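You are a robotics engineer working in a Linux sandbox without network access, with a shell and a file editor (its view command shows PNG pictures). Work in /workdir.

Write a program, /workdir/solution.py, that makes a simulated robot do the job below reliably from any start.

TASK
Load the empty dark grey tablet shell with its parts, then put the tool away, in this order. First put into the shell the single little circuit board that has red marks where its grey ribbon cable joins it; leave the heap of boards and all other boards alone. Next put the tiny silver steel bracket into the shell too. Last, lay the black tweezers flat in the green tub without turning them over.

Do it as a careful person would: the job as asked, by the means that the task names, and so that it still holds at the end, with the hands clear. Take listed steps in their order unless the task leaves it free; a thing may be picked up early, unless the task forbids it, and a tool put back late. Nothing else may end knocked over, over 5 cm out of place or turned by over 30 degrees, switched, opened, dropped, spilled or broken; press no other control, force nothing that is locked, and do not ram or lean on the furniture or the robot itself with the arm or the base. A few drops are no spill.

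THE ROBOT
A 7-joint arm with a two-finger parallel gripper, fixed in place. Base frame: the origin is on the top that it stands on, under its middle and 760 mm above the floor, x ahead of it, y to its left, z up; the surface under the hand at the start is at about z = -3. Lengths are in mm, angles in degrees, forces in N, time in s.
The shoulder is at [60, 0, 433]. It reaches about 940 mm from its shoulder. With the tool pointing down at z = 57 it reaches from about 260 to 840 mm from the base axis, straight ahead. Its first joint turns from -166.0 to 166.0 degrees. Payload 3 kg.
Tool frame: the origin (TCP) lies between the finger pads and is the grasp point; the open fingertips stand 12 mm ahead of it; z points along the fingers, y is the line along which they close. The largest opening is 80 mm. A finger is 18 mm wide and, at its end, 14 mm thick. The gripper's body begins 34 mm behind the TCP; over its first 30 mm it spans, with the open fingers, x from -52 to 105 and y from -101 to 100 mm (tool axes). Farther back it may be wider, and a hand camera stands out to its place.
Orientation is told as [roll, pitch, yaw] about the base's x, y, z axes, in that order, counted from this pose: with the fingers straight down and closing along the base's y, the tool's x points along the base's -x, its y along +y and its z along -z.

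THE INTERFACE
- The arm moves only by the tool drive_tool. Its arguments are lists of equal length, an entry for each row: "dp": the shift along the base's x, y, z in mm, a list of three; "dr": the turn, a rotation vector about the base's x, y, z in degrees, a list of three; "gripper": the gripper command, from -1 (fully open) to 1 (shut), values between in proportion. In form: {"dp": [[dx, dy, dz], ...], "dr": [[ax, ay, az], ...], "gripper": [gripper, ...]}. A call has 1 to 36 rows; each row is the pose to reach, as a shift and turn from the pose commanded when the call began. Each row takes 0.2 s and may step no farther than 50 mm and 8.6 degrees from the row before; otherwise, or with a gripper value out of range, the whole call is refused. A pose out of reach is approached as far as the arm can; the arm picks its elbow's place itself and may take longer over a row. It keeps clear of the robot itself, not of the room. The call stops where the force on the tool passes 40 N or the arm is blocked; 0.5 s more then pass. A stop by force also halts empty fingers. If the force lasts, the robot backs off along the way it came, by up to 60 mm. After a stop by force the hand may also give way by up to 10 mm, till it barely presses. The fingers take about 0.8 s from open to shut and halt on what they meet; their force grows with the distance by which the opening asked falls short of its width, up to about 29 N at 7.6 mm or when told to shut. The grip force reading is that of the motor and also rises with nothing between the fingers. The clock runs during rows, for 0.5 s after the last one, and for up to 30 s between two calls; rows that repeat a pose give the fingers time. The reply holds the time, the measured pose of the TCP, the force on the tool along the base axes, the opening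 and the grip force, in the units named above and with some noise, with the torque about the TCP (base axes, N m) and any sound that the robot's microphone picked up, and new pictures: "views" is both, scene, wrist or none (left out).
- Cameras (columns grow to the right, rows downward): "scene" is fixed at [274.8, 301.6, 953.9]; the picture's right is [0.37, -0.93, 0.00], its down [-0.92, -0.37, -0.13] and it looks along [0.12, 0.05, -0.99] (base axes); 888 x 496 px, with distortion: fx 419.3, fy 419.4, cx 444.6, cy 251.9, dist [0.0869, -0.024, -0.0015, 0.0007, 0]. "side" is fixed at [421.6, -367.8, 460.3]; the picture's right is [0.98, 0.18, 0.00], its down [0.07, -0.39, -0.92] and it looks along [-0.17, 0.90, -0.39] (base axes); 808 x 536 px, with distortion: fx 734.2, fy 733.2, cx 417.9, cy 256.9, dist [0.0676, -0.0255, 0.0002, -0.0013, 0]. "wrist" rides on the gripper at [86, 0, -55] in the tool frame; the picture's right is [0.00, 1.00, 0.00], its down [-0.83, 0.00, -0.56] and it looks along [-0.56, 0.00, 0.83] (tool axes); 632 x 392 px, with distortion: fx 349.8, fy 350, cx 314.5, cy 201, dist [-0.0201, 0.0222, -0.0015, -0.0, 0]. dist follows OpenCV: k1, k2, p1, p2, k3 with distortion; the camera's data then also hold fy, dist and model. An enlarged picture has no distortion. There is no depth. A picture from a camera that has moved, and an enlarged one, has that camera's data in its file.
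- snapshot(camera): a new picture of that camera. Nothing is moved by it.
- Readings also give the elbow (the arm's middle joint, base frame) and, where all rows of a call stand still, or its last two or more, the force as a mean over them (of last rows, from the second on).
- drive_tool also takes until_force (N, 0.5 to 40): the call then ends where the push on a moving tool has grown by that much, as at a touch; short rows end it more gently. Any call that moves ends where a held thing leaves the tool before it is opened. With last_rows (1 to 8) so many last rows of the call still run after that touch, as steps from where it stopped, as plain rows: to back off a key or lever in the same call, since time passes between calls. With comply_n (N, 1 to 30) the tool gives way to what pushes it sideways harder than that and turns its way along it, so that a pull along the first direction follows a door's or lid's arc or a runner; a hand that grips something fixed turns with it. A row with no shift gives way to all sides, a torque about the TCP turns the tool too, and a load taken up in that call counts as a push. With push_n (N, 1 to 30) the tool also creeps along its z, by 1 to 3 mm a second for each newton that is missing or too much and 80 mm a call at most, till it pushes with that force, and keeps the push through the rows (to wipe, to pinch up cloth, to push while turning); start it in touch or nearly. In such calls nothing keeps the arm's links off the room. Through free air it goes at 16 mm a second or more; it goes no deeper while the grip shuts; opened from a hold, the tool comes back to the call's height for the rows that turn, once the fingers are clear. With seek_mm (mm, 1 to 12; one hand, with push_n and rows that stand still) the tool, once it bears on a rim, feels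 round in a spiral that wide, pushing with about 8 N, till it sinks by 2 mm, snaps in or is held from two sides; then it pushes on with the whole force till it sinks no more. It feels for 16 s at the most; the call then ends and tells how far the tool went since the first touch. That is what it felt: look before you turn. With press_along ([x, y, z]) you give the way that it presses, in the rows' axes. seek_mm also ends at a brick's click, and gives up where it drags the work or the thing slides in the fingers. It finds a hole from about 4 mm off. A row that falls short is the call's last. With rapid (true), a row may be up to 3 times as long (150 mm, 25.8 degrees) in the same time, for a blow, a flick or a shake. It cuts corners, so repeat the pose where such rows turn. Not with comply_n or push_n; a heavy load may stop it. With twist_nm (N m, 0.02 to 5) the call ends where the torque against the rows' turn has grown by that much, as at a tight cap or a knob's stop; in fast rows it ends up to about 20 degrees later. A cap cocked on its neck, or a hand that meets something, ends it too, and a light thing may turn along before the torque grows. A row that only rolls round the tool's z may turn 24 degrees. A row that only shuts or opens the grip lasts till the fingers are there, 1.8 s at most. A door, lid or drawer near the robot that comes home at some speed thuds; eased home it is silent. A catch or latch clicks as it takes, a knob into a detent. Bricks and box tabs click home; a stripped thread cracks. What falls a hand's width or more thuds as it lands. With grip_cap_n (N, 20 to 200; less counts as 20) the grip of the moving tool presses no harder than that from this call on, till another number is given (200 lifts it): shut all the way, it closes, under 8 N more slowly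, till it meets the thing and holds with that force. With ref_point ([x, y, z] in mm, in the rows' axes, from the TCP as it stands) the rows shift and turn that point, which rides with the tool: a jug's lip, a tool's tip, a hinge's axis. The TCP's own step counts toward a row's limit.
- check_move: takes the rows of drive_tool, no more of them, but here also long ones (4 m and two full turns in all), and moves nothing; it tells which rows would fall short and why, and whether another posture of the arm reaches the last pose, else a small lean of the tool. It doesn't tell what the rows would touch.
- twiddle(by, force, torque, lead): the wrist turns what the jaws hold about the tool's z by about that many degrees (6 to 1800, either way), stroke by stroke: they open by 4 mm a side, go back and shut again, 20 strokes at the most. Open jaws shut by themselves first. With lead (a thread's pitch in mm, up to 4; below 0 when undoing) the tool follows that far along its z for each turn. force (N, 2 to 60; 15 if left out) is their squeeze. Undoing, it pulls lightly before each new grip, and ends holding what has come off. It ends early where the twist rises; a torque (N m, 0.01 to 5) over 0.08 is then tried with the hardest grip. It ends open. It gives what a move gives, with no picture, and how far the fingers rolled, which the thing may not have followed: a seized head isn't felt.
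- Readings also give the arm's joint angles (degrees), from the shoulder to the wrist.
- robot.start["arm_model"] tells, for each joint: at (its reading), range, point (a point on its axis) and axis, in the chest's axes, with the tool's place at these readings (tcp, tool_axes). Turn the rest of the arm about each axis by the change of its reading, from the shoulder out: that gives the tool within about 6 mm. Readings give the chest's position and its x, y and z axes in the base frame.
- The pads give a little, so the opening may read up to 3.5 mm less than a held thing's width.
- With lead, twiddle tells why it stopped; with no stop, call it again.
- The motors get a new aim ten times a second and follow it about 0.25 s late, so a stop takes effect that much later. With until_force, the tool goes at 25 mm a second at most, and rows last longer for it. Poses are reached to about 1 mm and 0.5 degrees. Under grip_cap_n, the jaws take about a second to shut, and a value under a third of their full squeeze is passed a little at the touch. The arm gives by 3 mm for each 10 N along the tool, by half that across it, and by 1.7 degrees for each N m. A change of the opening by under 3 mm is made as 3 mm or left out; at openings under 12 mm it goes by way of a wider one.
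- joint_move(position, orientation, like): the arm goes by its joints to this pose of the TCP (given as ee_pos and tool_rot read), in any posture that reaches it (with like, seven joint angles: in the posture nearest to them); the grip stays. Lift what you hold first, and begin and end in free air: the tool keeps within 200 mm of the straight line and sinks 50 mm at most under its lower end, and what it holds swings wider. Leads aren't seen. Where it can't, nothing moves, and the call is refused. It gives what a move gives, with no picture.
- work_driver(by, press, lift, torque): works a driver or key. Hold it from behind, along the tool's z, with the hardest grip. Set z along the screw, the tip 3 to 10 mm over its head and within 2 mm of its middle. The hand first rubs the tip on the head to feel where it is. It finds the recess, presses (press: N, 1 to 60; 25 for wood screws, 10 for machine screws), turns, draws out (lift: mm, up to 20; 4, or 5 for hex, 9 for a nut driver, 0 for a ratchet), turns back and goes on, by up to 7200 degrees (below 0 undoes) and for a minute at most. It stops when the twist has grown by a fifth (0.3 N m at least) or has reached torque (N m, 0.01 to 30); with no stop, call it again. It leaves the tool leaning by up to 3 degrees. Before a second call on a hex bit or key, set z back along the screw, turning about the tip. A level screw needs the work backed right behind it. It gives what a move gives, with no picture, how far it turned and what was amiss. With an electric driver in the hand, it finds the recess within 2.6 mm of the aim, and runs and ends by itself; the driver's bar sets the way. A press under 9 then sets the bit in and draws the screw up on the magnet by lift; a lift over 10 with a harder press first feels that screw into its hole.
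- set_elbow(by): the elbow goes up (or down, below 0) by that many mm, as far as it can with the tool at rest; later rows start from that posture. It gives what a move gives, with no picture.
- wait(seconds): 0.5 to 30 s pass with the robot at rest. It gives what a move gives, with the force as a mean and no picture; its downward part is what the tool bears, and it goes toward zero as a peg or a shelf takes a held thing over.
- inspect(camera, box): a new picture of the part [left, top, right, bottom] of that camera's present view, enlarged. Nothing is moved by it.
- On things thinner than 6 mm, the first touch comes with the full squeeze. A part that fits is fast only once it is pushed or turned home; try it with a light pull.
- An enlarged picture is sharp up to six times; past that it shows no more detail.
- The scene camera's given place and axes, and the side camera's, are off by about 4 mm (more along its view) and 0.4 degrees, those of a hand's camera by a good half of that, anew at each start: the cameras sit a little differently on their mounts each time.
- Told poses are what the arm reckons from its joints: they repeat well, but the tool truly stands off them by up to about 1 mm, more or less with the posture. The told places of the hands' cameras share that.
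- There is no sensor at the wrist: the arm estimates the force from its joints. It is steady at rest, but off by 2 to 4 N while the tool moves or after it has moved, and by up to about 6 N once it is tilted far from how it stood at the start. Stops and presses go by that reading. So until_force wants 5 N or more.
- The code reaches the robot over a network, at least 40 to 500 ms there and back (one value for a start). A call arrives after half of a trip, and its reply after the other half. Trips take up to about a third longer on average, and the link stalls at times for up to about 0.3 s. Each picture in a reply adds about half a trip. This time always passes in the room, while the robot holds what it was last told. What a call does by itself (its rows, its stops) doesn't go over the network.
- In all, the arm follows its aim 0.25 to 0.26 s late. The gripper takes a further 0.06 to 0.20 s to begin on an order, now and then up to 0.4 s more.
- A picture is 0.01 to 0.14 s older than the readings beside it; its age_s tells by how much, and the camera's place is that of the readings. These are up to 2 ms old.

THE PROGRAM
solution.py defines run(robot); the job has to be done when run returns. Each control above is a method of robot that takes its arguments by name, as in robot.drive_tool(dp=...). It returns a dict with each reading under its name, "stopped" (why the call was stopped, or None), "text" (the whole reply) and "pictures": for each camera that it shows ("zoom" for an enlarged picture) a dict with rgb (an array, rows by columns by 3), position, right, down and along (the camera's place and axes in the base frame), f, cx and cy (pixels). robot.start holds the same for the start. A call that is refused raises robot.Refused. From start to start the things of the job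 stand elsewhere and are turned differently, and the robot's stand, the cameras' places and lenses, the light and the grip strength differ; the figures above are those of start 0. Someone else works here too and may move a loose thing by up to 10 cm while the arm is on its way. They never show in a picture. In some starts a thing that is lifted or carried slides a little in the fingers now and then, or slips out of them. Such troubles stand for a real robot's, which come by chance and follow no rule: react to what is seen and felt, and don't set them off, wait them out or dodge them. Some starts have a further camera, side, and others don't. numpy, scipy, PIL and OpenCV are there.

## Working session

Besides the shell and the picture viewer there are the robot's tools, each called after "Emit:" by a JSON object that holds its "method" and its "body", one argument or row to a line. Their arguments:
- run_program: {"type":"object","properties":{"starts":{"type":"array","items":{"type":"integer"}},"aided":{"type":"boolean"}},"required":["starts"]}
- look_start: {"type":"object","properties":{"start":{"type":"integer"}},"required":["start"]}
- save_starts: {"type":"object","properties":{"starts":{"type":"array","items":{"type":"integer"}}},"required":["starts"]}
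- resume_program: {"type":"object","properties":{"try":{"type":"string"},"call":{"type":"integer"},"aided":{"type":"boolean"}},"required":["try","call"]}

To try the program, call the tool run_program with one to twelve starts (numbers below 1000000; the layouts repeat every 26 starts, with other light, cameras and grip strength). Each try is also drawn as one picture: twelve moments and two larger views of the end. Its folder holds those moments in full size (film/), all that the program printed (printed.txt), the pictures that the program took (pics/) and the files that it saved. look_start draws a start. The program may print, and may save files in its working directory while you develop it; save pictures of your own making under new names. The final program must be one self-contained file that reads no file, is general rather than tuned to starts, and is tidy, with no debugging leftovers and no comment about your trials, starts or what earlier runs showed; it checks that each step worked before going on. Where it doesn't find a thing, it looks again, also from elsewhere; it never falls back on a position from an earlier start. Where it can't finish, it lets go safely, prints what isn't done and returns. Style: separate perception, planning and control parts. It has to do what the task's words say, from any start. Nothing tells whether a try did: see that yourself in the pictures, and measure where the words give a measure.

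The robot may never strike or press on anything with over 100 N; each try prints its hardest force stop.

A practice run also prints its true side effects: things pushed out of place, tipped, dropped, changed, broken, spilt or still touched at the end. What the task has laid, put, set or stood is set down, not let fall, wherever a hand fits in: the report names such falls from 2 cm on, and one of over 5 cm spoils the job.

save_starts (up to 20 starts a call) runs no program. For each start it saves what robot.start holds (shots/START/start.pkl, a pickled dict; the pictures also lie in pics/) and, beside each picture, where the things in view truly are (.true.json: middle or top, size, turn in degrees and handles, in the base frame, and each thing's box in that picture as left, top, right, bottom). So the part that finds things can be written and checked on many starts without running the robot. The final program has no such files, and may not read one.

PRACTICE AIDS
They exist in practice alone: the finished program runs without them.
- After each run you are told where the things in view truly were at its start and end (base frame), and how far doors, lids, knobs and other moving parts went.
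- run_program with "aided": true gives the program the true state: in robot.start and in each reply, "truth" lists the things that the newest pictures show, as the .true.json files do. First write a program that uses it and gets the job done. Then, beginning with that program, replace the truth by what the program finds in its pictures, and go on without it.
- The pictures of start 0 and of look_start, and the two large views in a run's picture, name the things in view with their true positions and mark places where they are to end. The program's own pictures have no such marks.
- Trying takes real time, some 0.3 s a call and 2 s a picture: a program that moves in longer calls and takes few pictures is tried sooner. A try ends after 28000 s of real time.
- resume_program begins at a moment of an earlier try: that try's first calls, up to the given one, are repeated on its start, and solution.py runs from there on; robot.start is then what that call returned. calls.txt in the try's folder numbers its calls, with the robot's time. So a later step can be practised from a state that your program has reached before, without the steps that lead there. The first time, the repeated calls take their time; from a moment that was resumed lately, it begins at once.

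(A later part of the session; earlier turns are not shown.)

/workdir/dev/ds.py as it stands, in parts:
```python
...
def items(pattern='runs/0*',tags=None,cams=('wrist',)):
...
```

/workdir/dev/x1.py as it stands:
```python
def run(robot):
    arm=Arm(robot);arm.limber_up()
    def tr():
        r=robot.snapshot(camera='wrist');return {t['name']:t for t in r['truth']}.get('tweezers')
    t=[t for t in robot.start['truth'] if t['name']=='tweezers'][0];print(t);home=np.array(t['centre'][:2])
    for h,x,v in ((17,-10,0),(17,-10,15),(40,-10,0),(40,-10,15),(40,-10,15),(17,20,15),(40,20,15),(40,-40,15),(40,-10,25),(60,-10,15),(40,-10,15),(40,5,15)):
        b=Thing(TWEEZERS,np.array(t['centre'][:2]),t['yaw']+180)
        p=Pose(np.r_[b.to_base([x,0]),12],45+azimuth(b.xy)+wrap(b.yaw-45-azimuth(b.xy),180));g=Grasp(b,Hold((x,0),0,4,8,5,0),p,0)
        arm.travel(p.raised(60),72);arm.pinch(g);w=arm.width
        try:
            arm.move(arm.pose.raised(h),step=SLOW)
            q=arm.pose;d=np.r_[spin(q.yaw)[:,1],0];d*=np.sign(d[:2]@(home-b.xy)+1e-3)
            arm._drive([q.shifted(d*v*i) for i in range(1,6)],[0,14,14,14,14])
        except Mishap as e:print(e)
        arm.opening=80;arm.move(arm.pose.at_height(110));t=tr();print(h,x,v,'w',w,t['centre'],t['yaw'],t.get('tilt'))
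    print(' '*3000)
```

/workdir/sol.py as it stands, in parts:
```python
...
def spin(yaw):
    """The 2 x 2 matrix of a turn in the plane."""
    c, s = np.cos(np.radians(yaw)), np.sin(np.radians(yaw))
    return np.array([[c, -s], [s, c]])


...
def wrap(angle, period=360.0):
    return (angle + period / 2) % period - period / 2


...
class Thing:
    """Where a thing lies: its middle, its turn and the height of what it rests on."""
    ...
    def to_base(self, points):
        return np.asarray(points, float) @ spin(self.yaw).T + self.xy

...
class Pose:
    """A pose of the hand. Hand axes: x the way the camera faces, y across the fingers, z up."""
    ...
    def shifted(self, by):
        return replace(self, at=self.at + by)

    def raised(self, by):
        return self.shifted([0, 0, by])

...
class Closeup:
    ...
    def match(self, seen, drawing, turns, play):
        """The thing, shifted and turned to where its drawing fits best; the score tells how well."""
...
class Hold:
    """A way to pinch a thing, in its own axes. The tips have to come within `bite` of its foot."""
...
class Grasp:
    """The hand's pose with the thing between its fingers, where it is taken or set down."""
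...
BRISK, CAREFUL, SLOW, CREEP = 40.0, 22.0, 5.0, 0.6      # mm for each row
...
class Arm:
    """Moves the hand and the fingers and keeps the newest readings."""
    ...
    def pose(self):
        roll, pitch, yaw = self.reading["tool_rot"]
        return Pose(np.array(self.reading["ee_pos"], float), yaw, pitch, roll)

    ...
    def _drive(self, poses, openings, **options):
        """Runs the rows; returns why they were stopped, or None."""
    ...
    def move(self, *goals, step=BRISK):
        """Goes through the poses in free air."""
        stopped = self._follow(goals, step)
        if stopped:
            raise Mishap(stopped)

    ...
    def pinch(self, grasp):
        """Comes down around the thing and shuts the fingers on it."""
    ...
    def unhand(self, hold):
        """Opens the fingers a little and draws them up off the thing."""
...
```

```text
truly, at the end (base frame, mm): returned board middle [117.0, 466.0, 5.0], turned -69.0 degrees; tablet shell middle [121.0, 426.0, 5.0], turned -178.0 degrees; steel bracket middle [99.0, 401.0, 5.0], turned 122.0 degrees; tweezers middle [328.0, 497.0, 6.0], turned 90.0 degrees; green pass tub inside top [330.0, 500.0, 2.0], turned 180.0 degrees; ribbon cable middle [134.0, 423.0, 4.0], turned to 0.6 degrees (shut 0.0, open 120.0); ribbon cable middle [158.0, 362.0, 5.0], turned to -2.8 degrees (shut 0.0, open 120.0); foam sheet middle [118.0, 429.0, 0.0], its own corners [[214.0, 582.0, 1.0], [27.0, 561.0, 1.0], [21.0, 276.0, -2.0], [208.0, 297.0, -2.0]], 100% lying open; charging board middle [-83.0, 481.0, 1.0], turned 142.0 degrees; wrist strap middle [-8.0, 572.0, 11.0], its own corners [[14.0, 595.0, 1.0], [17.0, 593.0, 1.0], [16.0, 593.0, 22.0], [14.0, 595.0, 22.0]], 17% lying open; charging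 board middle [-105.0, 477.0, 13.0], turned 128.0 degrees; charging board middle [-114.0, 451.0, 3.0], turned 126.0 degrees; strap snap middle [19.0, 598.0, 11.0], turned 44.0 degrees; charging board middle [-103.0, 493.0, 5.0], turned 132.0 degrees; charging board middle [-125.0, 486.0, 15.0], turned 120.0 degrees; charging board middle [-136.0, 447.0, 10.0], turned 116.0 degrees
truly, parts that move: ribbon cable turns from 0 (shut) to 120 (open) degrees: 4.4 at the start, 4.4 to 4.4 on the way, 4.4 at the end; ribbon cable turns from 0 (shut) to 120 (open) degrees: 4.4 at the start, 3 to 4.4 on the way, 3 at the end; ribbon cable turns from 0 (shut) to 120 (open) degrees: 8.2 at the start, 8.2 to 8.7 on the way, 8.7 at the end; tweezer leg turns from 0 (shut) to 3 (open) degrees: -0 at the start, -0 to 2.8 on the way, -0 at the end; ribbon cable turns from 0 (shut) to 120 (open) degrees: -8.6 at the start, -8.6 to -8.6 on the way, -8.6 at the end; ribbon cable turns from 0 (shut) to 120 (open) degrees: 4.5 at the start, 4.5 to 4.5 on the way, 4.5 at the end; ribbon cable turns from 0 (shut) to 120 (open) degrees: 9.3 at the start, 9.3 to 9.3 on the way, 9.3 at the end; ribbon cable turns from 0 (shut) to 120 (open) degrees: 3.6 at the start, 3.6 to 3.6 on the way, 3.6 at the end

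start 92: the program ran to its end; ended at 209 s after 89 calls; force stops 0; side effects: none; picture: runs/030_start92/film.png
truly, at the start (base frame, mm): returned board middle [417.0, 601.0, 34.0], turned -45.0 degrees; tablet shell middle [180.0, 477.0, 5.0], turned -127.0 degrees; steel bracket middle [378.0, 562.0, 34.0], turned 135.0 degrees; tweezers middle [575.0, 426.0, 4.0], turned 54.0 degrees; green pass tub inside top [375.0, 332.0, 2.0], turned 135.0 degrees; green pass tub middle [375.0, 332.0, 18.0], turned 135.0 degrees; foam sheet middle [174.0, 432.0, 0.0], its own corners [[351.0, 472.0, 1.0], [203.0, 590.0, 1.0], [-2.0, 393.0, -2.0], [145.0, 275.0, -2.0]], 100% lying open; ribbon cable middle [495.0, 523.0, 21.0], turned to 8.2 degrees (shut 0.0, open 120.0); ribbon cable middle [449.0, 569.0, 31.0], turned to 4.4 degrees (shut 0.0, open 120.0); emergency stop middle [554.0, 109.0, 86.0], slid to 0.0 (shut 0.0, open 6.0); sponge middle [403.0, 587.0, 16.0]; tweezer leg middle [577.0, 423.0, 4.0], turned to -0.0 degrees (shut 0.0, open 3.0); strap snap middle [224.0, 622.0, 11.0], turned -1.0 degrees; screw shaker middle [668.0, 336.0, 15.0], turned 155.0 degrees; wrist strap middle [186.0, 622.0, 11.0], its own corners [[219.0, 624.0, 1.0], [218.0, 620.0, 1.0], [218.0, 620.0, 22.0], [218.0, 624.0, 22.0]], 17% lying open; belt speed dial middle [563.0, 18.0, 65.0], turned to 0.0 degrees (shut 0.0, open 90.0)
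truly, at the end (base frame, mm): returned board middle [147.0, 501.0, 5.0], turned -17.0 degrees; tablet shell middle [180.0, 477.0, 5.0], turned -127.0 degrees; steel bracket middle [191.0, 442.0, 5.0], turned 153.0 degrees; tweezers middle [372.0, 332.0, 6.0], turned 45.0 degrees; green pass tub inside top [375.0, 332.0, 2.0], turned 135.0 degrees; foam sheet middle [174.0, 432.0, 0.0], its own corners [[351.0, 472.0, 1.0], [203.0, 590.0, 1.0], [-2.0, 393.0, -2.0], [145.0, 275.0, -2.0]], 100% lying open; ribbon cable middle [191.0, 487.0, 4.0], turned to 0.6 degrees (shut 0.0, open 120.0); ribbon cable middle [254.0, 468.0, 5.0], turned to -2.8 degrees (shut 0.0, open 120.0); wrist strap middle [186.0, 622.0, 11.0], its own corners [[219.0, 624.0, 1.0], [218.0, 620.0, 1.0], [218.0, 620.0, 22.0], [218.0, 624.0, 22.0]], 17% lying open; strap snap middle [224.0, 622.0, 11.0], turned -1.0 degrees; green pass tub middle [375.0, 332.0, 18.0], turned 135.0 degrees; tweezer leg middle [373.0, 329.0, 6.0], turned to -0.0 degrees (shut 0.0, open 3.0); charging board middle [69.0, 611.0, 1.0], turned 97.0 degrees; charging board middle [51.0, 624.0, 13.0], turned 83.0 degrees; charging board middle [63.0, 634.0, 5.0], turned 87.0 degrees; charging board middle [91.0, 647.0, 2.0], turned 80.0 degrees
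truly, parts that move: ribbon cable turns from 0 (shut) to 120 (open) degrees: 8.2 at the start, 8.2 to 8.9 on the way, 8.9 at the end; ribbon cable turns from 0 (shut) to 120 (open) degrees: 4.4 at the start, 3.4 to 4.4 on the way, 3.4 at the end; emergency stop slides from 0 (shut) to 6 (open) mm: 0 at the start, 0 to 0 on the way, 0 at the end; tweezer leg turns from 0 (shut) to 3 (open) degrees: -0 at the start, -0 to 2.8 on the way, -0 at the end; belt speed dial turns from 0 (shut) to 90 (open) degrees: 0 at the start, 0 to 0 on the way, 0 at the end; ribbon cable turns from 0 (shut) to 120 (open) degrees: -8.6 at the start, -8.6 to -8.6 on the way, -8.6 at the end; ribbon cable turns from 0 (shut) to 120 (open) degrees: 4.1 at the start, 4.1 to 4.1 on the way, 4.1 at the end; ribbon cable turns from 0 (shut) to 120 (open) degrees: 8.9 at the start, 8.9 to 9.1 on the way, 9.1 at the end

start 97: the program ran to its end; ended at 228 s after 91 calls; force stops 0; side effects: none; picture: runs/030_start97/film.png
truly, at the start (base frame, mm): returned board middle [720.0, 31.0, 34.0], turned -90.0 degrees; tablet shell middle [426.0, 79.0, 6.0], turned 92.0 degrees; steel bracket middle [678.0, 18.0, 34.0], turned -134.0 degrees; tweezers middle [790.0, 70.0, 4.0], turned 91.0 degrees; green pass tub inside top [500.0, -130.0, 2.0], turned 90.0 degrees; charging board middle [423.0, 337.0, 3.0], turned 22.0 degrees; charging board middle [447.0, 336.0, 10.0], turned 26.0 degrees; charging board middle [450.0, 314.0, 3.0], turned 36.0 degrees; charging board middle [477.0, 306.0, 13.0], turned 38.0 degrees; face-down charging board middle [444.0, 353.0, 5.0], turned 19.0 degrees; face-down charging board middle [423.0, 377.0, 2.0], turned 7.0 degrees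; belt tray middle [233.0, 318.0, 4.0], turned 90.0 degrees; charging board middle [486.0, 325.0, 15.0], turned 30.0 degrees; face-down charging board middle [440.0, 388.0, 8.0], turned 0.0 degrees; charging board middle [476.0, 357.0, 14.0], turned 16.0 degrees; charging board middle [466.0, 334.0, 5.0], turned 32.0 degrees
truly, at the end (base frame, mm): returned board middle [393.0, 98.0, 5.0], turned -29.0 degrees; tablet shell middle [426.0, 79.0, 5.0], turned 92.0 degrees; steel bracket middle [409.0, 42.0, 5.0], turned -180.0 degrees; tweezers middle [498.0, -127.0, 6.0], turned 0.0 degrees; green pass tub inside top [500.0, -130.0, 2.0], turned 90.0 degrees; ribbon cable middle [434.0, 76.0, 4.0], turned to 0.6 degrees (shut 0.0, open 120.0); foam sheet middle [429.0, 83.0, 0.0], its own corners [[582.0, -14.0, 1.0], [561.0, 174.0, 1.0], [276.0, 179.0, -2.0], [297.0, -8.0, -2.0]], 100% lying open; ribbon cable middle [492.0, 44.0, 4.0], turned to -0.6 degrees (shut 0.0, open 120.0); green pass tub middle [500.0, -130.0, 18.0], turned 90.0 degrees; tweezer leg middle [497.0, -130.0, 6.0], turned to -0.0 degrees (shut 0.0, open 3.0); wrist strap middle [571.0, 209.0, 11.0], its own corners [[595.0, 187.0, 1.0], [593.0, 184.0, 1.0], [592.0, 184.0, 22.0], [595.0, 187.0, 22.0]], 17% lying open; strap snap middle [597.0, 182.0, 11.0], turned -46.0 degrees; charging board middle [481.0, 283.0, 1.0], turned 52.0 degrees; charging board middle [477.0, 306.0, 13.0], turned 38.0 degrees; charging board middle [493.0, 304.0, 5.0], turned 42.0 degrees; charging board middle [450.0, 314.0, 3.0], turned 36.0 degrees
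truly, parts that move: ribbon cable turns from 0 (shut) to 120 (open) degrees: 4.4 at the start, 4.4 to 7.2 on the way, 7.2 at the end; ribbon cable turns from 0 (shut) to 120 (open) degrees: 8.2 at the start, 8.2 to 8.8 on the way, 8.8 at the end; tweezer leg turns from 0 (shut) to 3 (open) degrees: -0 at the start, -0 to 2.8 on the way, -0 at the end; ribbon cable turns from 0 (shut) to 120 (open) degrees: 6 at the start, 6 to 6 on the way, 6 at the end; ribbon cable turns from 0 (shut) to 120 (open) degrees: 9.3 at the start, 9.3 to 9.3 on the way, 9.3 at the end; ribbon cable turns from 0 (shut) to 120 (open) degrees: 9.4 at the start, 9.4 to 9.4 on the way, 9.4 at the end; ribbon cable turns from 0 (shut) to 120 (open) degrees: 14.3 at the start, 14.3 to 14.3 on the way, 14.3 at the end; ribbon cable turns from 0 (shut) to 120 (open) degrees: 6.2 at the start, 6.2 to 6.2 on the way, 6.2 at the end
```

```bash
cd /workdir && python3 dev/story.py 30 | cut -c1-520; grep -n "tweezers" runs/030_start83/printed.txt | cut -c1-190 | sed -n '4,60p'
```

```text
030_start78 bo#8=1.13/1 bo#10=1.19/0 w42.8@30 {z3 t0} bo#30=1.18/1 br#34=.71/2 br#36=.83/1 w25.1@29 {z3 t0} br#54=.82/1 tw#59=.75/4 tw#61=.93/2 tw#63- w1.1@0 {z2 t1} tw#81=1.08/2 bo#85=1.18/2 br#89=.83/1 [Done]
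030_start79 bo#6=1.22/2 bo#8=1.15/1 w24.3@32 [it slipped] {z0 t0} bo#24=1.07/2 bo#26=1.01/1 bo#29=1.06/1 w23.8@4 <shell by 14> {z3 t2} bo#47=1.19/2 br#51=.69/2 br#53=.86/3 w25.2@31 [it slipped] {z32 t0} br#69=.62/1 br#71=.86/2 w25.2@32 {z3 t0} br#89=1.04/1 tw#94=.90/4 tw#96=.73/2 w1.2@1 {z2 t1} tw#114=1.04/4 bo#118=1.12/2 br#122=.85/2 [Done]
030_start82 bo#6=1.17/2 bo#8=1.22/2 w43.0@30 {z3 t8} bo#29=1.23/0 br#33=.67/2 br#35=.76/2 w25.1@28 {z3 t13} br#53=.85/2 tw#58=.92/4 tw#60- w1.3@1 {z2 t1} tw#78=1.05/4 bo#82=1.22/1 br#86=.84/1 [Done]
030_start83 bo#8=1.22/0 bo#10=1.24/1 w42.8@30 {z3 t0} bo#30=1.24/1 {z32 t0} br#34=1.03/0 br#36=.77/1 w25.1@30 {z5 t2} br#56=.80/0 tw#61=.89/3 tw#63=.73/2 w1.0@1 [it slipped] {z0 t90} tw#80=.81/4 tw#82=.76/1 w7.3@0 [it slipped] {z0 t90} tw#97=.66/1 tw#99=.79/15 w7.1@0 {z2 t90} tw#119=1.04/3 bo#123=1.25/1 br#127=.81/0 [Done]
030_start84 bo#8=1.19/1 bo#10=1.26/2 w42.8@29 {z3 t0} bo#31=1.18/2 br#35=1.04/1 br#37=.94/0 w25.0@29 {z5 t4} br#55=1.00/1 tw#60=.92/2 tw#62=.66/6 w1.0@0 {z2 t2} tw#80=1.04/5 bo#84=1.17/2 br#88=1.01/1 [Done]
030_start86 bo#6=1.25/1 bo#8=1.25/2 w42.9@30 {z3 t0} bo#30=1.27/2 {z32 t1} br#34=.99/2 br#36=.76/2 w25.2@28 {z3 t0} br#54=1.03/2 tw#59=.89/2 tw#61- w1.1@2 {z2 t1} tw#80=1.04/3 bo#84=1.26/2 br#88=1.02/2 [Done]
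030_start87 bo#6=1.25/1 bo#8=1.21/2 w43.1@30 {z3 t0} bo#26=1.26/1 {z32 t2} br#30=.75/1 br#32=.72/1 w25.4@29 {z5 t2} br#50=.79/3 tw#55=.91/2 tw#57=.80/3 w1.2@4 {z4 t1} tw#75=1.04/3 bo#79=1.27/3 br#83=.79/2 [Done]
030_start88 bo#6=1.22/1 bo#8=1.15/0 w42.9@30 {z3 t0} bo#28=1.20/1 br#32=.64/2 br#34=.81/1 w25.1@29 {z3 t0} br#52=.86/2 tw#57=.93/2 tw#59=.68/9 w1.0@0 {z2 t1} tw#77=1.03/3 bo#81=1.19/1 br#85=.86/2 [Done]
030_start90 bo#6=1.24/1 bo#9=1.25/1 w42.8@30 {z3 t0} bo#28=1.26/3 {z32 t0} br#32=.94/1 br#34=.69/1 w25.2@29 {z3 t0} br#52=.90/1 tw#57=.86/4 tw#59=.70/4 w1.1@1 {z2 t1} tw#77=1.02/4 bo#81=1.26/2 br#85=.89/0 [Done]
030_start91 bo#6=1.26/1 bo#8=1.24/1 w42.9@29 {z5 t2} bo#29=1.26/1 {z32 t0} br#33=.77/1 br#35=.81/2 w25.3@29 {z3 t0} br#53=.80/2 tw#58=.86/1 tw#60=.71/3 w1.3@0 {z2 t1} tw#78=1.03/1 bo#82=1.26/1 br#86=.83/2 [Done]
030_start92 bo#6=1.17/1 bo#8=1.21/0 w42.8@30 {z3 t0} bo#28=1.19/1 br#32=.74/0 br#34=.82/1 w25.0@29 {z3 t0} br#52=.79/2 tw#57=.90/1 tw#59=.74/3 w1.0@1 {z2 t1} tw#79=1.07/4 bo#83=1.21/0 br#87=.78/2 [Done]
030_start97 bo#8=1.17/1 bo#10=1.09/1 w24.0@30 {z3 t0} bo#30=1.22/1 br#34=1.06/2 br#36=.71/1 w25.2@30 {z3 t0} br#56=.88/2 tw#61=.84/2 tw#63- w1.2@0 {z2 t1} tw#81=1.04/2 bo#85=1.21/1 br#89=.89/2 [Done]
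88:   SEEN 61 tweezers [508.8 190.8] yaw 110 z 0.0 s 0.89 err 3.0 [0.61, 0.6]
90:   PLAN plan_transfer (-5, 0) 180 8.0 [510.6 186.1  12. ] -70 0.0 0.0 cost 1.4 tweezers [508.8 190.8] yaw 110 z 0.0 s 0.89
91:62 take.approach.travel tweezers 180.7 [510.3, 186.5, 87.1] [0, 0, -70] Fz 2.0 w 79.7 0.1 q -24 132 58  
92:   SEEN 63 tweezers [508.4 193.1] yaw 110 z 0.0 s 0.73 err 2.1 
93:64 take.pinch tweezers 184.2 [510.5, 186.6, 54.6] [0, 0, -69] Fz -0.1 w 20.3 0.0 q -20 129 54  
94:65 take.pinch.feel tweezers 187.1 [511.7, 185.3, 15.6] [0, 0, -70] Fz 1.4 w 20.3 0.1 q -16 125 50  
95:66 take.pinch.feel tweezers 190.1 [511.1, 186.1, 12.4] [0, 0, -70] Fz 1.4 w 20.3 0.3 q -15 124 50 stopped in row 10: the force on the tool changed by as much  
96:67 take.pinch tweezers 191.1 [511.2, 186.1, 12.4] [0, 0, -70] Fz 1.0 w 20.3 0.0 q -15 124 50  
97:   TRUTH tweezers [509. 193.] yaw 112 z 0.0 s 1.00 by 3
98:68 take.pinch.work_fingers tweezers 194.0 [510.9, 185.9, 12.7] [0, 0, -70] Fz 1.9 w 1.0 43.2 q -15 124 50  
99:   PLAN plan_release (-5, 0) 180 8.0 [377.4 265.5  14. ] 45 0.0 0.0 cost 2.6 tweezers [373.9 262. ] yaw -135 z 2.0 s 0.00
100:   TRUTH tweezers [508. 193.] yaw 112 z 9.0 s 1.00 by 1
101:69 deliver.carry tweezers 197.6 [510.7, 186.2, 21.7] [0, 0, -70] Fz 0.5 w 1.0 43.0 q -16 125 51  
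102:   TRUTH tweezers [486. 202.] yaw 119 z 0.0 s 90.00 by 29
103:70 deliver.carry tweezers 199.7 [484.9, 207.3, 52.2] [0, 0, -46] Fz 0.9 w 0.0 33.5 q -14 132 36 stopped in row 7: the held thing left the tool; the commande 
104:Another attempt for the tweezers: it slipped
105:71 take_stock.still_holds tweezers 201.6 [485.0, 207.3, 52.1] [0, 0, -46] Fz 0.5 w 0.0 33.5 q -14 132 36  
106:72 take_stock.unhand.work_fingers tweezers 204.1 [485.0, 207.3, 52.1] [0, 0, -46] Fz 0.4 w 14.0 0.1 q -14 132 36  
107:73 take_stock.unhand tweezers 206.0 [485.2, 206.6, 66.8] [0, 0, -46] Fz 0.5 w 14.0 0.0 q -16 133 37  
108:74 take_stock.unhand tweezers 207.3 [484.6, 207.0, 102.1] [0, 0, -46] Fz 1.3 w 14.0 0.1 q -21 136 41  
113:79 locate.view.travel tweezers 221.3 [502.0, 199.2, 135.0] [0, 0, 155] Fz 1.6 w 79.9 0.1 q 13 138 -118  
114:   SEEN 80 tweezers [489.4 199.7] yaw -62 z 0.0 s 0.81 err 4.4 
116:   PLAN plan_transfer (-5, 0) 180 8.0 [487.1 204.1  12. ] 118 0.0 0.0 cost 1.2 tweezers [489.4 199.7] yaw -62 z 0.0 s 0.81
117:81 take.approach.travel tweezers 231.5 [486.5, 204.4, 85.6] [0, 0, 119] Fz 1.8 w 79.9 0.0 q 3 138 -86  
118:   SEEN 82 tweezers [486.9 201.6] yaw 119 z 0.0 s 0.76 err 1.0 
119:83 take.pinch tweezers 235.7 [486.8, 203.3, 54.7] [0, 0, 119] Fz 1.1 w 20.4 0.0 q 2 136 -85  
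120:84 take.pinch.feel tweezers 238.7 [485.6, 203.5, 16.5] [0, 0, 119] Fz 2.2 w 20.4 0.1 q 1 132 -85  
121:85 take.pinch.feel tweezers 241.8 [485.6, 203.5, 12.4] [0, 0, 119] Fz 0.0 w 20.4 0.1 q 1 132 -85 stopped in row 11: the force on the tool changed by as much  
122:86 take.pinch tweezers 242.9 [485.6, 203.5, 12.4] [0, 0, 119] Fz -0.3 w 20.4 0.0 q 1 132 -85  
123:87 take.pinch.work_fingers tweezers 255.2 [485.5, 203.4, 12.5] [0, 0, 119] Fz 0.0 w 7.3 12.9 q 1 132 -85  
124:   PLAN plan_release (-5, 0) 180 8.0 [377.3 265.6  14. ] 45 0.0 0.0 cost 2.6 tweezers [373.8 262. ] yaw -135 z 2.0 s 0.00
125:   TRUTH tweezers [485. 203.] yaw 119 z 9.0 s 89.00 by 1
126:88 deliver.carry tweezers 258.1 [485.0, 203.4, 21.5] [0, 0, 119] Fz -1.5 w 7.3 13.0 q 1 133 -85  
127:   TRUTH tweezers [486. 204.] yaw 119 z 0.0 s 90.00 by 1
128:89 deliver.carry tweezers 259.4 [483.1, 205.3, 51.9] [0, 0, 118] Fz 0.0 w 0.0 29.1 q 2 136 -83 stopped in row 3: the held thing left the tool; the commande 
129:Another attempt for the tweezers: it slipped
130:90 take_stock.still_holds tweezers 261.3 [483.1, 205.4, 51.8] [0, 0, 118] Fz 0.5 w 0.0 29.9 q 2 136 -83  
131:91 take_stock.unhand.work_fingers tweezers 264.0 [483.0, 205.3, 51.7] [0, 0, 118] Fz 0.5 w 14.0 0.0 q 2 136 -83  
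132:92 take_stock.unhand tweezers 266.1 [483.7, 205.1, 67.1] [0, 0, 118] Fz 1.2 w 14.0 0.0 q 3 137 -83  
133:93 take_stock.unhand tweezers 267.4 [482.4, 205.3, 101.6] [0, 0, 118] Fz 0.5 w 14.0 0.1 q 4 140 -84  
136:96 locate.view.travel tweezers 277.5 [476.7, 222.2, 135.0] [0, 0, -69] Fz 0.3 w 79.9 0.0 q 1 141 98  
137:   SEEN 97 tweezers [485.8 205.1] yaw -61 z 0.0 s 0.66 err 1.1 
139:   PLAN plan_transfer (-5, 0) 180 8.0 [483.4 209.5  12. ] 119 0.0 0.0 cost 0.9 tweezers [485.8 205.1] yaw -61 z 0.0 s 0.66
140:98 take.approach.travel tweezers 291.3 [482.4, 209.5, 86.0] [0, 0, 119] Fz 1.5 w 79.9 0.1 q 25 134 -55  
141:   SEEN 99 tweezers [493.9 191.9] yaw -62 z 0.0 s 0.79 err 14.7 
142:100 take.pinch tweezers 297.5 [484.9, 210.3, 54.5] [0, 0, 118] Fz 1.5 w 20.0 0.0 q 21 131 -51  
143:101 take.pinch.feel tweezers 300.4 [484.3, 209.9, 16.5] [0, 0, 118] Fz 1.3 w 20.0 0.0 q 16 127 -47  
144:102 take.pinch.feel tweezers 303.0 [483.9, 210.0, 12.4] [0, 0, 118] Fz 1.9 w 20.0 0.1 q 15 126 -47 stopped in row 9: the force on the tool changed by as much a 
145:103 take.pinch tweezers 304.1 [484.0, 210.0, 12.4] [0, 0, 118] Fz 1.7 w 20.0 0.0 q 15 126 -47  
146:104 take.pinch.work_fingers tweezers 306.6 [484.0, 210.0, 12.4] [0, 0, 118] Fz 1.6 w 7.1 42.5 q 15 126 -47  
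147:   PLAN plan_release (-5, 0) 180 8.0 [376.6 265.   14. ] 45 0.0 0.0 cost 2.6 tweezers [373.1 261.4] yaw -135 z 2.0 s 0.00
148:   TRUTH tweezers [487. 204.] yaw 118 z 9.0 s 90.00 by 0
149:105 deliver.carry tweezers 309.6 [483.7, 210.0, 21.8] [0, 0, 118] Fz 0.5 w 7.1 43.0 q 16 127 -47  
150:   TRUTH tweezers [373. 260.] yaw 45 z 39.0 s 90.00 by 132
151:106 deliver.carry tweezers 313.5 [377.7, 265.0, 51.9] [0, 0, 45] Fz -0.2 w 7.1 42.9 q 2 143 25  
152:   TRUTH tweezers [371. 260.] yaw 45 z 7.0 s 90.00 by 2
153:108 deliver.set_down.lower.feel tweezers 316.8 [376.0, 264.9, 20.0] [0, 0, 46] Fz 1.1 w 7.1 43.6 q -2 140 27  
```

```bash
cd /workdir && python3 - <<'E'
import glob,re
o=[]
for f in sorted(glob.glob('runs/0*/printed.txt')):
    L=[l for l in open(f) if re.match(r'\d+ ',l)]
    for p,a,b in zip(L,L[1:],L[2:]):
        if 'pinch.work_fingers' in a and 'deliver' in b:
            m=re.search(r' w (\S+) (\S+)',a);o.append((float(m[2]),float(m[1]),round(float(a.split()[3])-float(p.split()[3]),1),f[5:-12]+':'+a.split()[0]))
print(len(o),sorted(o)[:14],sorted(o)[-2:]);print(sorted(o,key=lambda x:-x[2])[:8])
E
sed -n '87,88p' runs/030_start83/calls.txt | cut -c1-400
cat > dev/x5.py <<'E'


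def run(robot):
    arm=Arm(robot);arm.opening=0
    def tw():
        r=robot.snapshot(camera='wrist')
        t=[t for t in r['truth']+robot.snapshot(camera='scene')['truth'] if t['name']=='tweezers'][0]
        return Thing(TWEEZERS,np.array(t['centre'][:2]),t['yaw']+180,0.,t.get('tilt',0))
    home=arm.pose;hold=Hold((-5,0),180,4,8,5,0);sign=1
    for v in SPEEDS:
        try:
            arm.move(arm.pose.raised(9),step=SLOW);arm.move(arm.pose.raised(31),step=10)
            p=arm.pose;d=np.append(spin(p.yaw)[:,1],0)*v*0.2*sign;sign=-sign
            arm.move(p.shifted(-d*4.5),step=5);p=arm.pose
            arm._drive([p.shifted(d*k) for k in range(1,9)],[0,0,0]+[30]*5);how='opened'
        except Mishap as m:how='SLIP'
        arm.opening=30;arm.move(arm.pose.raised(40));t=tw();print(v,how,t.xy.round(),round(t.yaw),'tilt',t.score)
        if t.score>30:return
        arm.pinch(Grasp(t,hold,Pose(np.append(t.to_base([-5,0]),12),home.yaw+wrap(t.yaw-home.yaw,180)),0))
E
cat sol.py dev/x5.py > solution.py; echo "SPEEDS=[0,0,0,15,15,15,25,25,25,25,40,40,40,40,60,60,60,80,80,80]" >> solution.py; for s in 87 92 88 84; do grep "pinch.work_fingers tweezers" runs/030_start$s/printed.txt | cut -c1-50; done
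```

```text
120 [(6.9, 7.5, 12.3, '018_start14:141'), (12.2, 7.4, 12.2, '022_start20:94'), (12.9, 7.3, 12.3, '030_start83:87'), (14.9, 7.3, 6.7, '018_start17:79'), (20.3, 24.0, 1.8, '017_start3:27'), (20.5, 1.3, 1.8, '017_start3:118'), (20.6, 25.6, 1.8, '017_start3:54'), (22.1, 25.3, 1.7, '030_start91:41'), (22.8, 25.3, 2.1, '018_start14:59'), (22.9, 1.3, 2.4, '030_start91:65'), (22.9, 25.3, 2.3, '018_start14:93'), (23.0, 42.9, 1.6, '030_start91:14'), (23.3, 43.0, 2.2, '018_start14:32'), (23.4, 43.1, 1.8, '018_start14:14')] [(43.0, 42.8, 1.7, '030_start84:16'), (43.2, 1.0, 2.9, '030_start83:68')]
[(6.9, 7.5, 12.3, '018_start14:141'), (12.9, 7.3, 12.3, '030_start83:87'), (12.2, 7.4, 12.2, '022_start20:94'), (14.9, 7.3, 6.7, '018_start17:79'), (24.9, 1.2, 3.7, '030_start87:62'), (40.8, 1.1, 3.6, '022_start24:83'), (30.6, 1.4, 3.2, '023_start28:67'), (36.0, 1.0, 3.2, '030_start92:64')]
87 255.2 s drive_tool
88 258.1 s drive_tool
62 take.pinch.work_fingers tweezers 160.8 [473.3, 
64 take.pinch.work_fingers tweezers 160.3 [579.1, 
64 take.pinch.work_fingers tweezers 178.2 [560.6, 
67 take.pinch.work_fingers tweezers 167.9 [418.2, 
```

Emit:
{"method": "resume_program", "body": {
  "try": "030_start83",
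  "call": 68,
  "aided": true
}}

```text
start 83: the program ran to its end; ended at 204 s after 7 calls; force stops 0; side effects: tweezers was let fall 3 cm into its place; picture: runs/031_start83/film.png
truly, at the start (base frame, mm): returned board middle [417.0, 531.0, 34.0], turned -45.0 degrees; tablet shell middle [204.0, 389.0, 5.0], turned 56.0 degrees; steel bracket middle [377.0, 501.0, 34.0], turned -117.0 degrees; tweezers middle [510.0, 193.0, 4.0], turned -70.0 degrees; green pass tub inside top [375.0, 262.0, 2.0], turned 135.0 degrees; emergency stop middle [554.0, 38.0, 86.0], slid to 0.0 (shut 0.0, open 6.0); tweezer leg middle [507.0, 194.0, 4.0], turned to -0.0 degrees (shut 0.0, open 3.0); green pass tub middle [375.0, 262.0, 18.0], turned 135.0 degrees; belt speed dial middle [563.0, -52.0, 65.0], turned to 0.0 degrees (shut 0.0, open 90.0); belt stop button middle [617.0, -16.0, 62.0], slid to -0.0 (shut 0.0, open 4.0); belt start button middle [652.0, -51.0, 62.0], slid to -0.0 (shut 0.0, open 4.0); belt mains switch middle [607.0, -96.0, 65.0], turned to 90.0 degrees (shut 0.0, open 90.0); screw shaker middle [668.0, 265.0, 15.0], turned 155.0 degrees; ribbon cable middle [495.0, 452.0, 21.0], turned to 8.2 degrees (shut 0.0, open 120.0); blue test tub middle [407.0, -194.0, 18.0], turned -135.0 degrees; ribbon cable middle [449.0, 498.0, 31.0], turned to 4.4 degrees (shut 0.0, open 120.0)
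truly, at the end (base frame, mm): returned board middle [170.0, 410.0, 5.0], turned -14.0 degrees; tablet shell middle [204.0, 389.0, 5.0], turned 56.0 degrees; steel bracket middle [211.0, 359.0, 5.0], turned 176.0 degrees; tweezers middle [516.0, 196.0, 1.0], turned -66.0 degrees; tweezer leg middle [516.0, 198.0, 4.0], turned to -0.0 degrees (shut 0.0, open 3.0); emergency stop middle [554.0, 38.0, 86.0], slid to 0.0 (shut 0.0, open 6.0); green pass tub middle [375.0, 262.0, 18.0], turned 135.0 degrees; screw shaker middle [668.0, 265.0, 15.0], turned 155.0 degrees; belt stop button middle [617.0, -16.0, 62.0], slid to -0.0 (shut 0.0, open 4.0); belt speed dial middle [563.0, -52.0, 65.0], turned to 0.0 degrees (shut 0.0, open 90.0); belt start button middle [652.0, -51.0, 62.0], slid to -0.0 (shut 0.0, open 4.0); belt mains switch middle [607.0, -96.0, 65.0], turned to 90.0 degrees (shut 0.0, open 90.0); ribbon cable middle [279.0, 383.0, 4.0], turned to -0.6 degrees (shut 0.0, open 120.0); sponge middle [402.0, 515.0, 16.0]; ribbon cable middle [388.0, -144.0, 3.0], turned to -0.6 degrees (shut 0.0, open 120.0); ribbon cable middle [215.0, 399.0, 4.0], turned to 0.6 degrees (shut 0.0, open 120.0)
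truly, parts that move: emergency stop slides from 0 (shut) to 6 (open) mm: 0 at the start, 0 to 0 on the way, 0 at the end; tweezer leg turns from 0 (shut) to 3 (open) degrees: -0 at the start, -0 to 2.8 on the way, -0 at the end; belt speed dial turns from 0 (shut) to 90 (open) degrees: 0 at the start, 0 to 0 on the way, 0 at the end; belt stop button slides from 0 (shut) to 4 (open) mm: -0 at the start, -0 to -0 on the way, -0 at the end; belt start button slides from 0 (shut) to 4 (open) mm: -0 at the start, -0 to -0 on the way, -0 at the end; belt mains switch turns from 0 (shut) to 90 (open) degrees: 90 at the start, 90 to 90 on the way, 90 at the end; ribbon cable turns from 0 (shut) to 120 (open) degrees: 8.2 at the start, 8.2 to 9.6 on the way, 9.6 at the end; ribbon cable turns from 0 (shut) to 120 (open) degrees: 4.4 at the start, 4.4 to 4.4 on the way, 4.4 at the end
0 opened [516. 196.] 114 tilt 90
```

Emit:
{"method": "resume_program", "body": {
  "try": "030_start88",
  "call": 64,
  "aided": true
}}

```text
start 88: the program ran to its end; ended at 208 s after 19 calls; force stops 0; side effects: tweezers was let fall 4 cm into its place; picture: runs/032_start88/film.png
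truly, at the start (base frame, mm): returned board middle [417.0, 601.0, 34.0], turned -45.0 degrees; tablet shell middle [258.0, 431.0, 5.0], turned 137.0 degrees; steel bracket middle [393.0, 560.0, 34.0], turned -180.0 degrees; tweezers middle [559.0, 470.0, 4.0], turned 87.0 degrees; green pass tub inside top [375.0, 332.0, 2.0], turned 135.0 degrees; green pass tub middle [375.0, 332.0, 18.0], turned 135.0 degrees; foam sheet middle [174.0, 432.0, 0.0], its own corners [[351.0, 472.0, 1.0], [203.0, 590.0, 1.0], [-2.0, 393.0, -2.0], [145.0, 275.0, -2.0]], 100% lying open; ribbon cable middle [449.0, 569.0, 31.0], turned to 4.4 degrees (shut 0.0, open 120.0); sponge middle [403.0, 587.0, 16.0]; strap snap middle [224.0, 622.0, 11.0], turned -1.0 degrees; ribbon cable middle [495.0, 523.0, 21.0], turned to 8.1 degrees (shut 0.0, open 120.0); wrist strap middle [186.0, 622.0, 11.0], its own corners [[219.0, 624.0, 1.0], [218.0, 620.0, 1.0], [218.0, 620.0, 22.0], [218.0, 624.0, 22.0]], 17% lying open; tweezer leg middle [562.0, 468.0, 4.0], turned to -0.0 degrees (shut 0.0, open 3.0); charging board middle [69.0, 611.0, 1.0], turned 97.0 degrees; emergency stop middle [554.0, 109.0, 86.0], slid to 0.0 (shut 0.0, open 6.0); charging board middle [51.0, 624.0, 13.0], turned 83.0 degrees
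truly, at the end (base frame, mm): returned board middle [226.0, 398.0, 5.0], turned 27.0 degrees; tablet shell middle [258.0, 431.0, 5.0], turned 137.0 degrees; steel bracket middle [250.0, 453.0, 5.0], turned -172.0 degrees; tweezers middle [548.0, 470.0, 4.0], turned 99.0 degrees; green pass tub inside top [375.0, 332.0, 2.0], turned 135.0 degrees; tweezer leg middle [545.0, 468.0, 4.0], turned to -0.0 degrees (shut 0.0, open 3.0); screw shaker middle [668.0, 336.0, 15.0], turned 155.0 degrees; sponge middle [402.0, 585.0, 16.0]; green pass tub middle [375.0, 332.0, 18.0], turned 135.0 degrees; ribbon cable middle [326.0, 449.0, 4.0], turned to -0.6 degrees (shut 0.0, open 120.0); ribbon cable middle [267.0, 419.0, 4.0], turned to 0.6 degrees (shut 0.0, open 120.0); emergency stop middle [554.0, 109.0, 86.0], slid to 0.0 (shut 0.0, open 6.0); earth cord middle [279.0, 700.0, 2.0]; strap snap middle [224.0, 622.0, 11.0], turned -1.0 degrees; foam sheet middle [174.0, 432.0, 0.0], its own corners [[351.0, 472.0, 1.0], [203.0, 590.0, 1.0], [-2.0, 393.0, -2.0], [145.0, 275.0, -2.0]], 100% lying open; wrist strap middle [186.0, 622.0, 11.0], its own corners [[219.0, 624.0, 1.0], [218.0, 620.0, 1.0], [218.0, 620.0, 22.0], [218.0, 624.0, 22.0]], 17% lying open
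truly, parts that move: ribbon cable turns from 0 (shut) to 120 (open) degrees: 4.4 at the start, 3.7 to 4.4 on the way, 3.7 at the end; ribbon cable turns from 0 (shut) to 120 (open) degrees: 8.1 at the start, 8.1 to 8.9 on the way, 8.9 at the end; tweezer leg turns from 0 (shut) to 3 (open) degrees: -0 at the start, -0 to 2.8 on the way, -0 at the end; emergency stop slides from 0 (shut) to 6 (open) mm: 0 at the start, 0 to 0 on the way, 0 at the end; ribbon cable turns from 0 (shut) to 120 (open) degrees: -8.6 at the start, -8.6 to -8.6 on the way, -8.6 at the end; ribbon cable turns from 0 (shut) to 120 (open) degrees: 9.3 at the start, 9.3 to 9.3 on the way, 9.3 at the end; ribbon cable turns from 0 (shut) to 120 (open) degrees: 2.5 at the start, 2.5 to 2.5 on the way, 2.5 at the end; ribbon cable turns from 0 (shut) to 120 (open) degrees: 9.4 at the start, 9.4 to 9.4 on the way, 9.4 at the end
0 opened [556. 471.] 269 tilt 1
0 opened [548. 470.] 279 tilt 179
```

```bash
cd /workdir && python3 - <<'E'
s=open('dev/x5.py').read()
s=s.replace('for v in SPEEDS:','for h,v in SPEEDS:').replace("arm.move(arm.pose.raised(9),step=SLOW);arm.move(arm.pose.raised(31),step=10)","arm.move(arm.pose.raised(h),step=SLOW)").replace('print(v,how','print(h,v,how').replace('if t.score>30:return','if 30<t.score<150:return')
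open('dev/x5.py','w').write(s)
E
cat sol.py dev/x5.py > solution.py; echo "SPEEDS=[(h,v) for h in (3,6,10,15,22,30) for v in (0,25,50,80)]" >> solution.py
```

```text
(no output)
```

Emit:
{"method": "resume_program", "body": {
  "try": "030_start88",
  "call": 64,
  "aided": true
}}

```text
start 88: the program ran to its end; ended at 205 s after 17 calls; force stops 0; side effects: none; picture: runs/033_start88/film.png
truly, at the start (base frame, mm): returned board middle [417.0, 601.0, 34.0], turned -45.0 degrees; tablet shell middle [258.0, 431.0, 5.0], turned 137.0 degrees; steel bracket middle [393.0, 560.0, 34.0], turned -180.0 degrees; tweezers middle [559.0, 470.0, 4.0], turned 87.0 degrees; green pass tub inside top [375.0, 332.0, 2.0], turned 135.0 degrees; green pass tub middle [375.0, 332.0, 18.0], turned 135.0 degrees; foam sheet middle [174.0, 432.0, 0.0], its own corners [[351.0, 472.0, 1.0], [203.0, 590.0, 1.0], [-2.0, 393.0, -2.0], [145.0, 275.0, -2.0]], 100% lying open; ribbon cable middle [449.0, 569.0, 31.0], turned to 4.4 degrees (shut 0.0, open 120.0); sponge middle [403.0, 587.0, 16.0]; strap snap middle [224.0, 622.0, 11.0], turned -1.0 degrees; ribbon cable middle [495.0, 523.0, 21.0], turned to 8.1 degrees (shut 0.0, open 120.0); wrist strap middle [186.0, 622.0, 11.0], its own corners [[219.0, 624.0, 1.0], [218.0, 620.0, 1.0], [218.0, 620.0, 22.0], [218.0, 624.0, 22.0]], 17% lying open; tweezer leg middle [562.0, 468.0, 4.0], turned to -0.0 degrees (shut 0.0, open 3.0); charging board middle [69.0, 611.0, 1.0], turned 97.0 degrees; emergency stop middle [554.0, 109.0, 86.0], slid to 0.0 (shut 0.0, open 6.0); charging board middle [51.0, 624.0, 13.0], turned 83.0 degrees
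truly, at the end (base frame, mm): returned board middle [226.0, 398.0, 5.0], turned 27.0 degrees; tablet shell middle [258.0, 431.0, 5.0], turned 137.0 degrees; steel bracket middle [250.0, 453.0, 5.0], turned -172.0 degrees; tweezers middle [566.0, 469.0, 4.0], turned 90.0 degrees; green pass tub inside top [375.0, 332.0, 2.0], turned 135.0 degrees; tweezer leg middle [566.0, 468.0, 1.0], turned to -0.0 degrees (shut 0.0, open 3.0); screw shaker middle [668.0, 336.0, 15.0], turned 155.0 degrees; sponge middle [402.0, 585.0, 16.0]; green pass tub middle [375.0, 332.0, 18.0], turned 135.0 degrees; ribbon cable middle [326.0, 449.0, 4.0], turned to -0.6 degrees (shut 0.0, open 120.0); ribbon cable middle [267.0, 419.0, 4.0], turned to 0.6 degrees (shut 0.0, open 120.0); emergency stop middle [554.0, 109.0, 86.0], slid to 0.0 (shut 0.0, open 6.0); earth cord middle [279.0, 700.0, 2.0]; strap snap middle [224.0, 622.0, 11.0], turned -1.0 degrees; foam sheet middle [174.0, 432.0, 0.0], its own corners [[351.0, 472.0, 1.0], [203.0, 590.0, 1.0], [-2.0, 393.0, -2.0], [145.0, 275.0, -2.0]], 100% lying open; belt stop button middle [617.0, 55.0, 62.0], slid to -0.0 (shut 0.0, open 4.0)
truly, parts that move: ribbon cable turns from 0 (shut) to 120 (open) degrees: 4.4 at the start, 4.4 to 4.4 on the way, 4.4 at the end; ribbon cable turns from 0 (shut) to 120 (open) degrees: 8.1 at the start, 8.1 to 8.1 on the way, 8.1 at the end; tweezer leg turns from 0 (shut) to 3 (open) degrees: -0 at the start, -0 to 2.8 on the way, -0 at the end; emergency stop slides from 0 (shut) to 6 (open) mm: 0 at the start, 0 to 0 on the way, 0 at the end; ribbon cable turns from 0 (shut) to 120 (open) degrees: -0.6 at the start, -0.6 to -0.6 on the way, -0.6 at the end; ribbon cable turns from 0 (shut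) to 120 (open) degrees: 0.6 at the start, 0.6 to 0.6 on the way, 0.6 at the end; belt stop button slides from 0 (shut) to 4 (open) mm: -0 at the start, -0 to -0 on the way, -0 at the end
3 0 opened [559. 470.] 266 tilt 1
3 25 opened [566. 469.] 270 tilt 90
```

```bash
cd /workdir && python3 - <<'E'
s=open('dev/x5.py').read()
s=s.replace("arm._drive([p.shifted(d*k) for k in range(1,9)],[0,0,0]+[30]*5)","arm._drive([p.shifted(d*k) for k in (1,2,3,4,5,5,5)],[0,0,0]+[80]*4)").replace('-d*4.5','-d*3').replace('arm.opening=30','arm.opening=80')
open('dev/x5.py','w').write(s)
E
cat sol.py dev/x5.py > solution.py; echo "SPEEDS=[(h,v) for h in (5,8,12,17,24,32) for v in (0,25,50,80)]" >> solution.py
```

```text
(no output)
```

Emit:
{"method": "resume_program", "body": {
  "try": "030_start88",
  "call": 64,
  "aided": true
}}

```text
start 88: the program ran to its end; ended at 186 s after 6 calls; force stops 0; side effects: none; picture: runs/034_start88/film.png
truly, at the start (base frame, mm): returned board middle [417.0, 601.0, 34.0], turned -45.0 degrees; tablet shell middle [258.0, 431.0, 5.0], turned 137.0 degrees; steel bracket middle [393.0, 560.0, 34.0], turned -180.0 degrees; tweezers middle [559.0, 470.0, 4.0], turned 87.0 degrees; green pass tub inside top [375.0, 332.0, 2.0], turned 135.0 degrees; green pass tub middle [375.0, 332.0, 18.0], turned 135.0 degrees; foam sheet middle [174.0, 432.0, 0.0], its own corners [[351.0, 472.0, 1.0], [203.0, 590.0, 1.0], [-2.0, 393.0, -2.0], [145.0, 275.0, -2.0]], 100% lying open; ribbon cable middle [449.0, 569.0, 31.0], turned to 4.4 degrees (shut 0.0, open 120.0); sponge middle [403.0, 587.0, 16.0]; strap snap middle [224.0, 622.0, 11.0], turned -1.0 degrees; ribbon cable middle [495.0, 523.0, 21.0], turned to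 8.1 degrees (shut 0.0, open 120.0); wrist strap middle [186.0, 622.0, 11.0], its own corners [[219.0, 624.0, 1.0], [218.0, 620.0, 1.0], [218.0, 620.0, 22.0], [218.0, 624.0, 22.0]], 17% lying open; tweezer leg middle [562.0, 468.0, 4.0], turned to -0.0 degrees (shut 0.0, open 3.0); charging board middle [69.0, 611.0, 1.0], turned 97.0 degrees; emergency stop middle [554.0, 109.0, 86.0], slid to 0.0 (shut 0.0, open 6.0); charging board middle [51.0, 624.0, 13.0], turned 83.0 degrees
truly, at the end (base frame, mm): returned board middle [226.0, 398.0, 5.0], turned 27.0 degrees; tablet shell middle [258.0, 431.0, 5.0], turned 137.0 degrees; steel bracket middle [250.0, 453.0, 5.0], turned -172.0 degrees; tweezers middle [555.0, 470.0, 1.0], turned 85.0 degrees; green pass tub inside top [375.0, 332.0, 2.0], turned 135.0 degrees; tweezer leg middle [555.0, 469.0, 4.0], turned to -0.0 degrees (shut 0.0, open 3.0); screw shaker middle [668.0, 336.0, 15.0], turned 155.0 degrees; sponge middle [402.0, 585.0, 16.0]; green pass tub middle [375.0, 332.0, 18.0], turned 135.0 degrees; ribbon cable middle [326.0, 449.0, 4.0], turned to -0.6 degrees (shut 0.0, open 120.0); ribbon cable middle [267.0, 419.0, 4.0], turned to 0.6 degrees (shut 0.0, open 120.0); earth cord middle [279.0, 700.0, 2.0]; emergency stop middle [554.0, 109.0, 86.0], slid to 0.0 (shut 0.0, open 6.0); strap snap middle [224.0, 622.0, 11.0], turned -1.0 degrees; foam sheet middle [174.0, 432.0, 0.0], its own corners [[351.0, 472.0, 1.0], [203.0, 590.0, 1.0], [-2.0, 393.0, -2.0], [145.0, 275.0, -2.0]], 100% lying open; wrist strap middle [186.0, 622.0, 11.0], its own corners [[219.0, 624.0, 1.0], [218.0, 620.0, 1.0], [218.0, 620.0, 22.0], [218.0, 624.0, 22.0]], 17% lying open
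truly, parts that move: ribbon cable turns from 0 (shut) to 120 (open) degrees: 4.4 at the start, 4.4 to 4.4 on the way, 4.4 at the end; ribbon cable turns from 0 (shut) to 120 (open) degrees: 8.1 at the start, 8.1 to 8.1 on the way, 8.1 at the end; tweezer leg turns from 0 (shut) to 3 (open) degrees: -0 at the start, -0 to 2.8 on the way, -0 at the end; emergency stop slides from 0 (shut) to 6 (open) mm: 0 at the start, 0 to 0 on the way, 0 at the end; ribbon cable turns from 0 (shut) to 120 (open) degrees: -0.6 at the start, -0.6 to -0.6 on the way, -0.6 at the end; ribbon cable turns from 0 (shut) to 120 (open) degrees: 0.6 at the start, 0.6 to 0.6 on the way, 0.6 at the end
5 0 opened [555. 470.] 265 tilt 90
```

```bash
cd /workdir && python3 - <<'E'
s=open('dev/x5.py').read()
s=s.replace("    for h,v in SPEEDS:","""    hold=Hold((X,0),180,4,8,5,0);arm.unhand(hold);t=tw()
    arm.pinch(Grasp(t,hold,Pose(np.append(t.to_base([X,0]),12),home.yaw+wrap(t.yaw-home.yaw,180)),0))
    print(arm.width,[{k:v for k,v in t.items() if k!='box'} for t in robot.snapshot(camera='wrist')['truth'] if 'tweez' in t['name']])
    for h,v in SPEEDS:""").replace('[-5,0]','[X,0]')
open('dev/x5.py','w').write(s)
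E
cat sol.py dev/x5.py > solution.py; echo "X=-48;SPEEDS=[(h,v) for h in (10,20,40,40) for v in (0,25,50,80)]" >> solution.py
```

```text
(no output)
```

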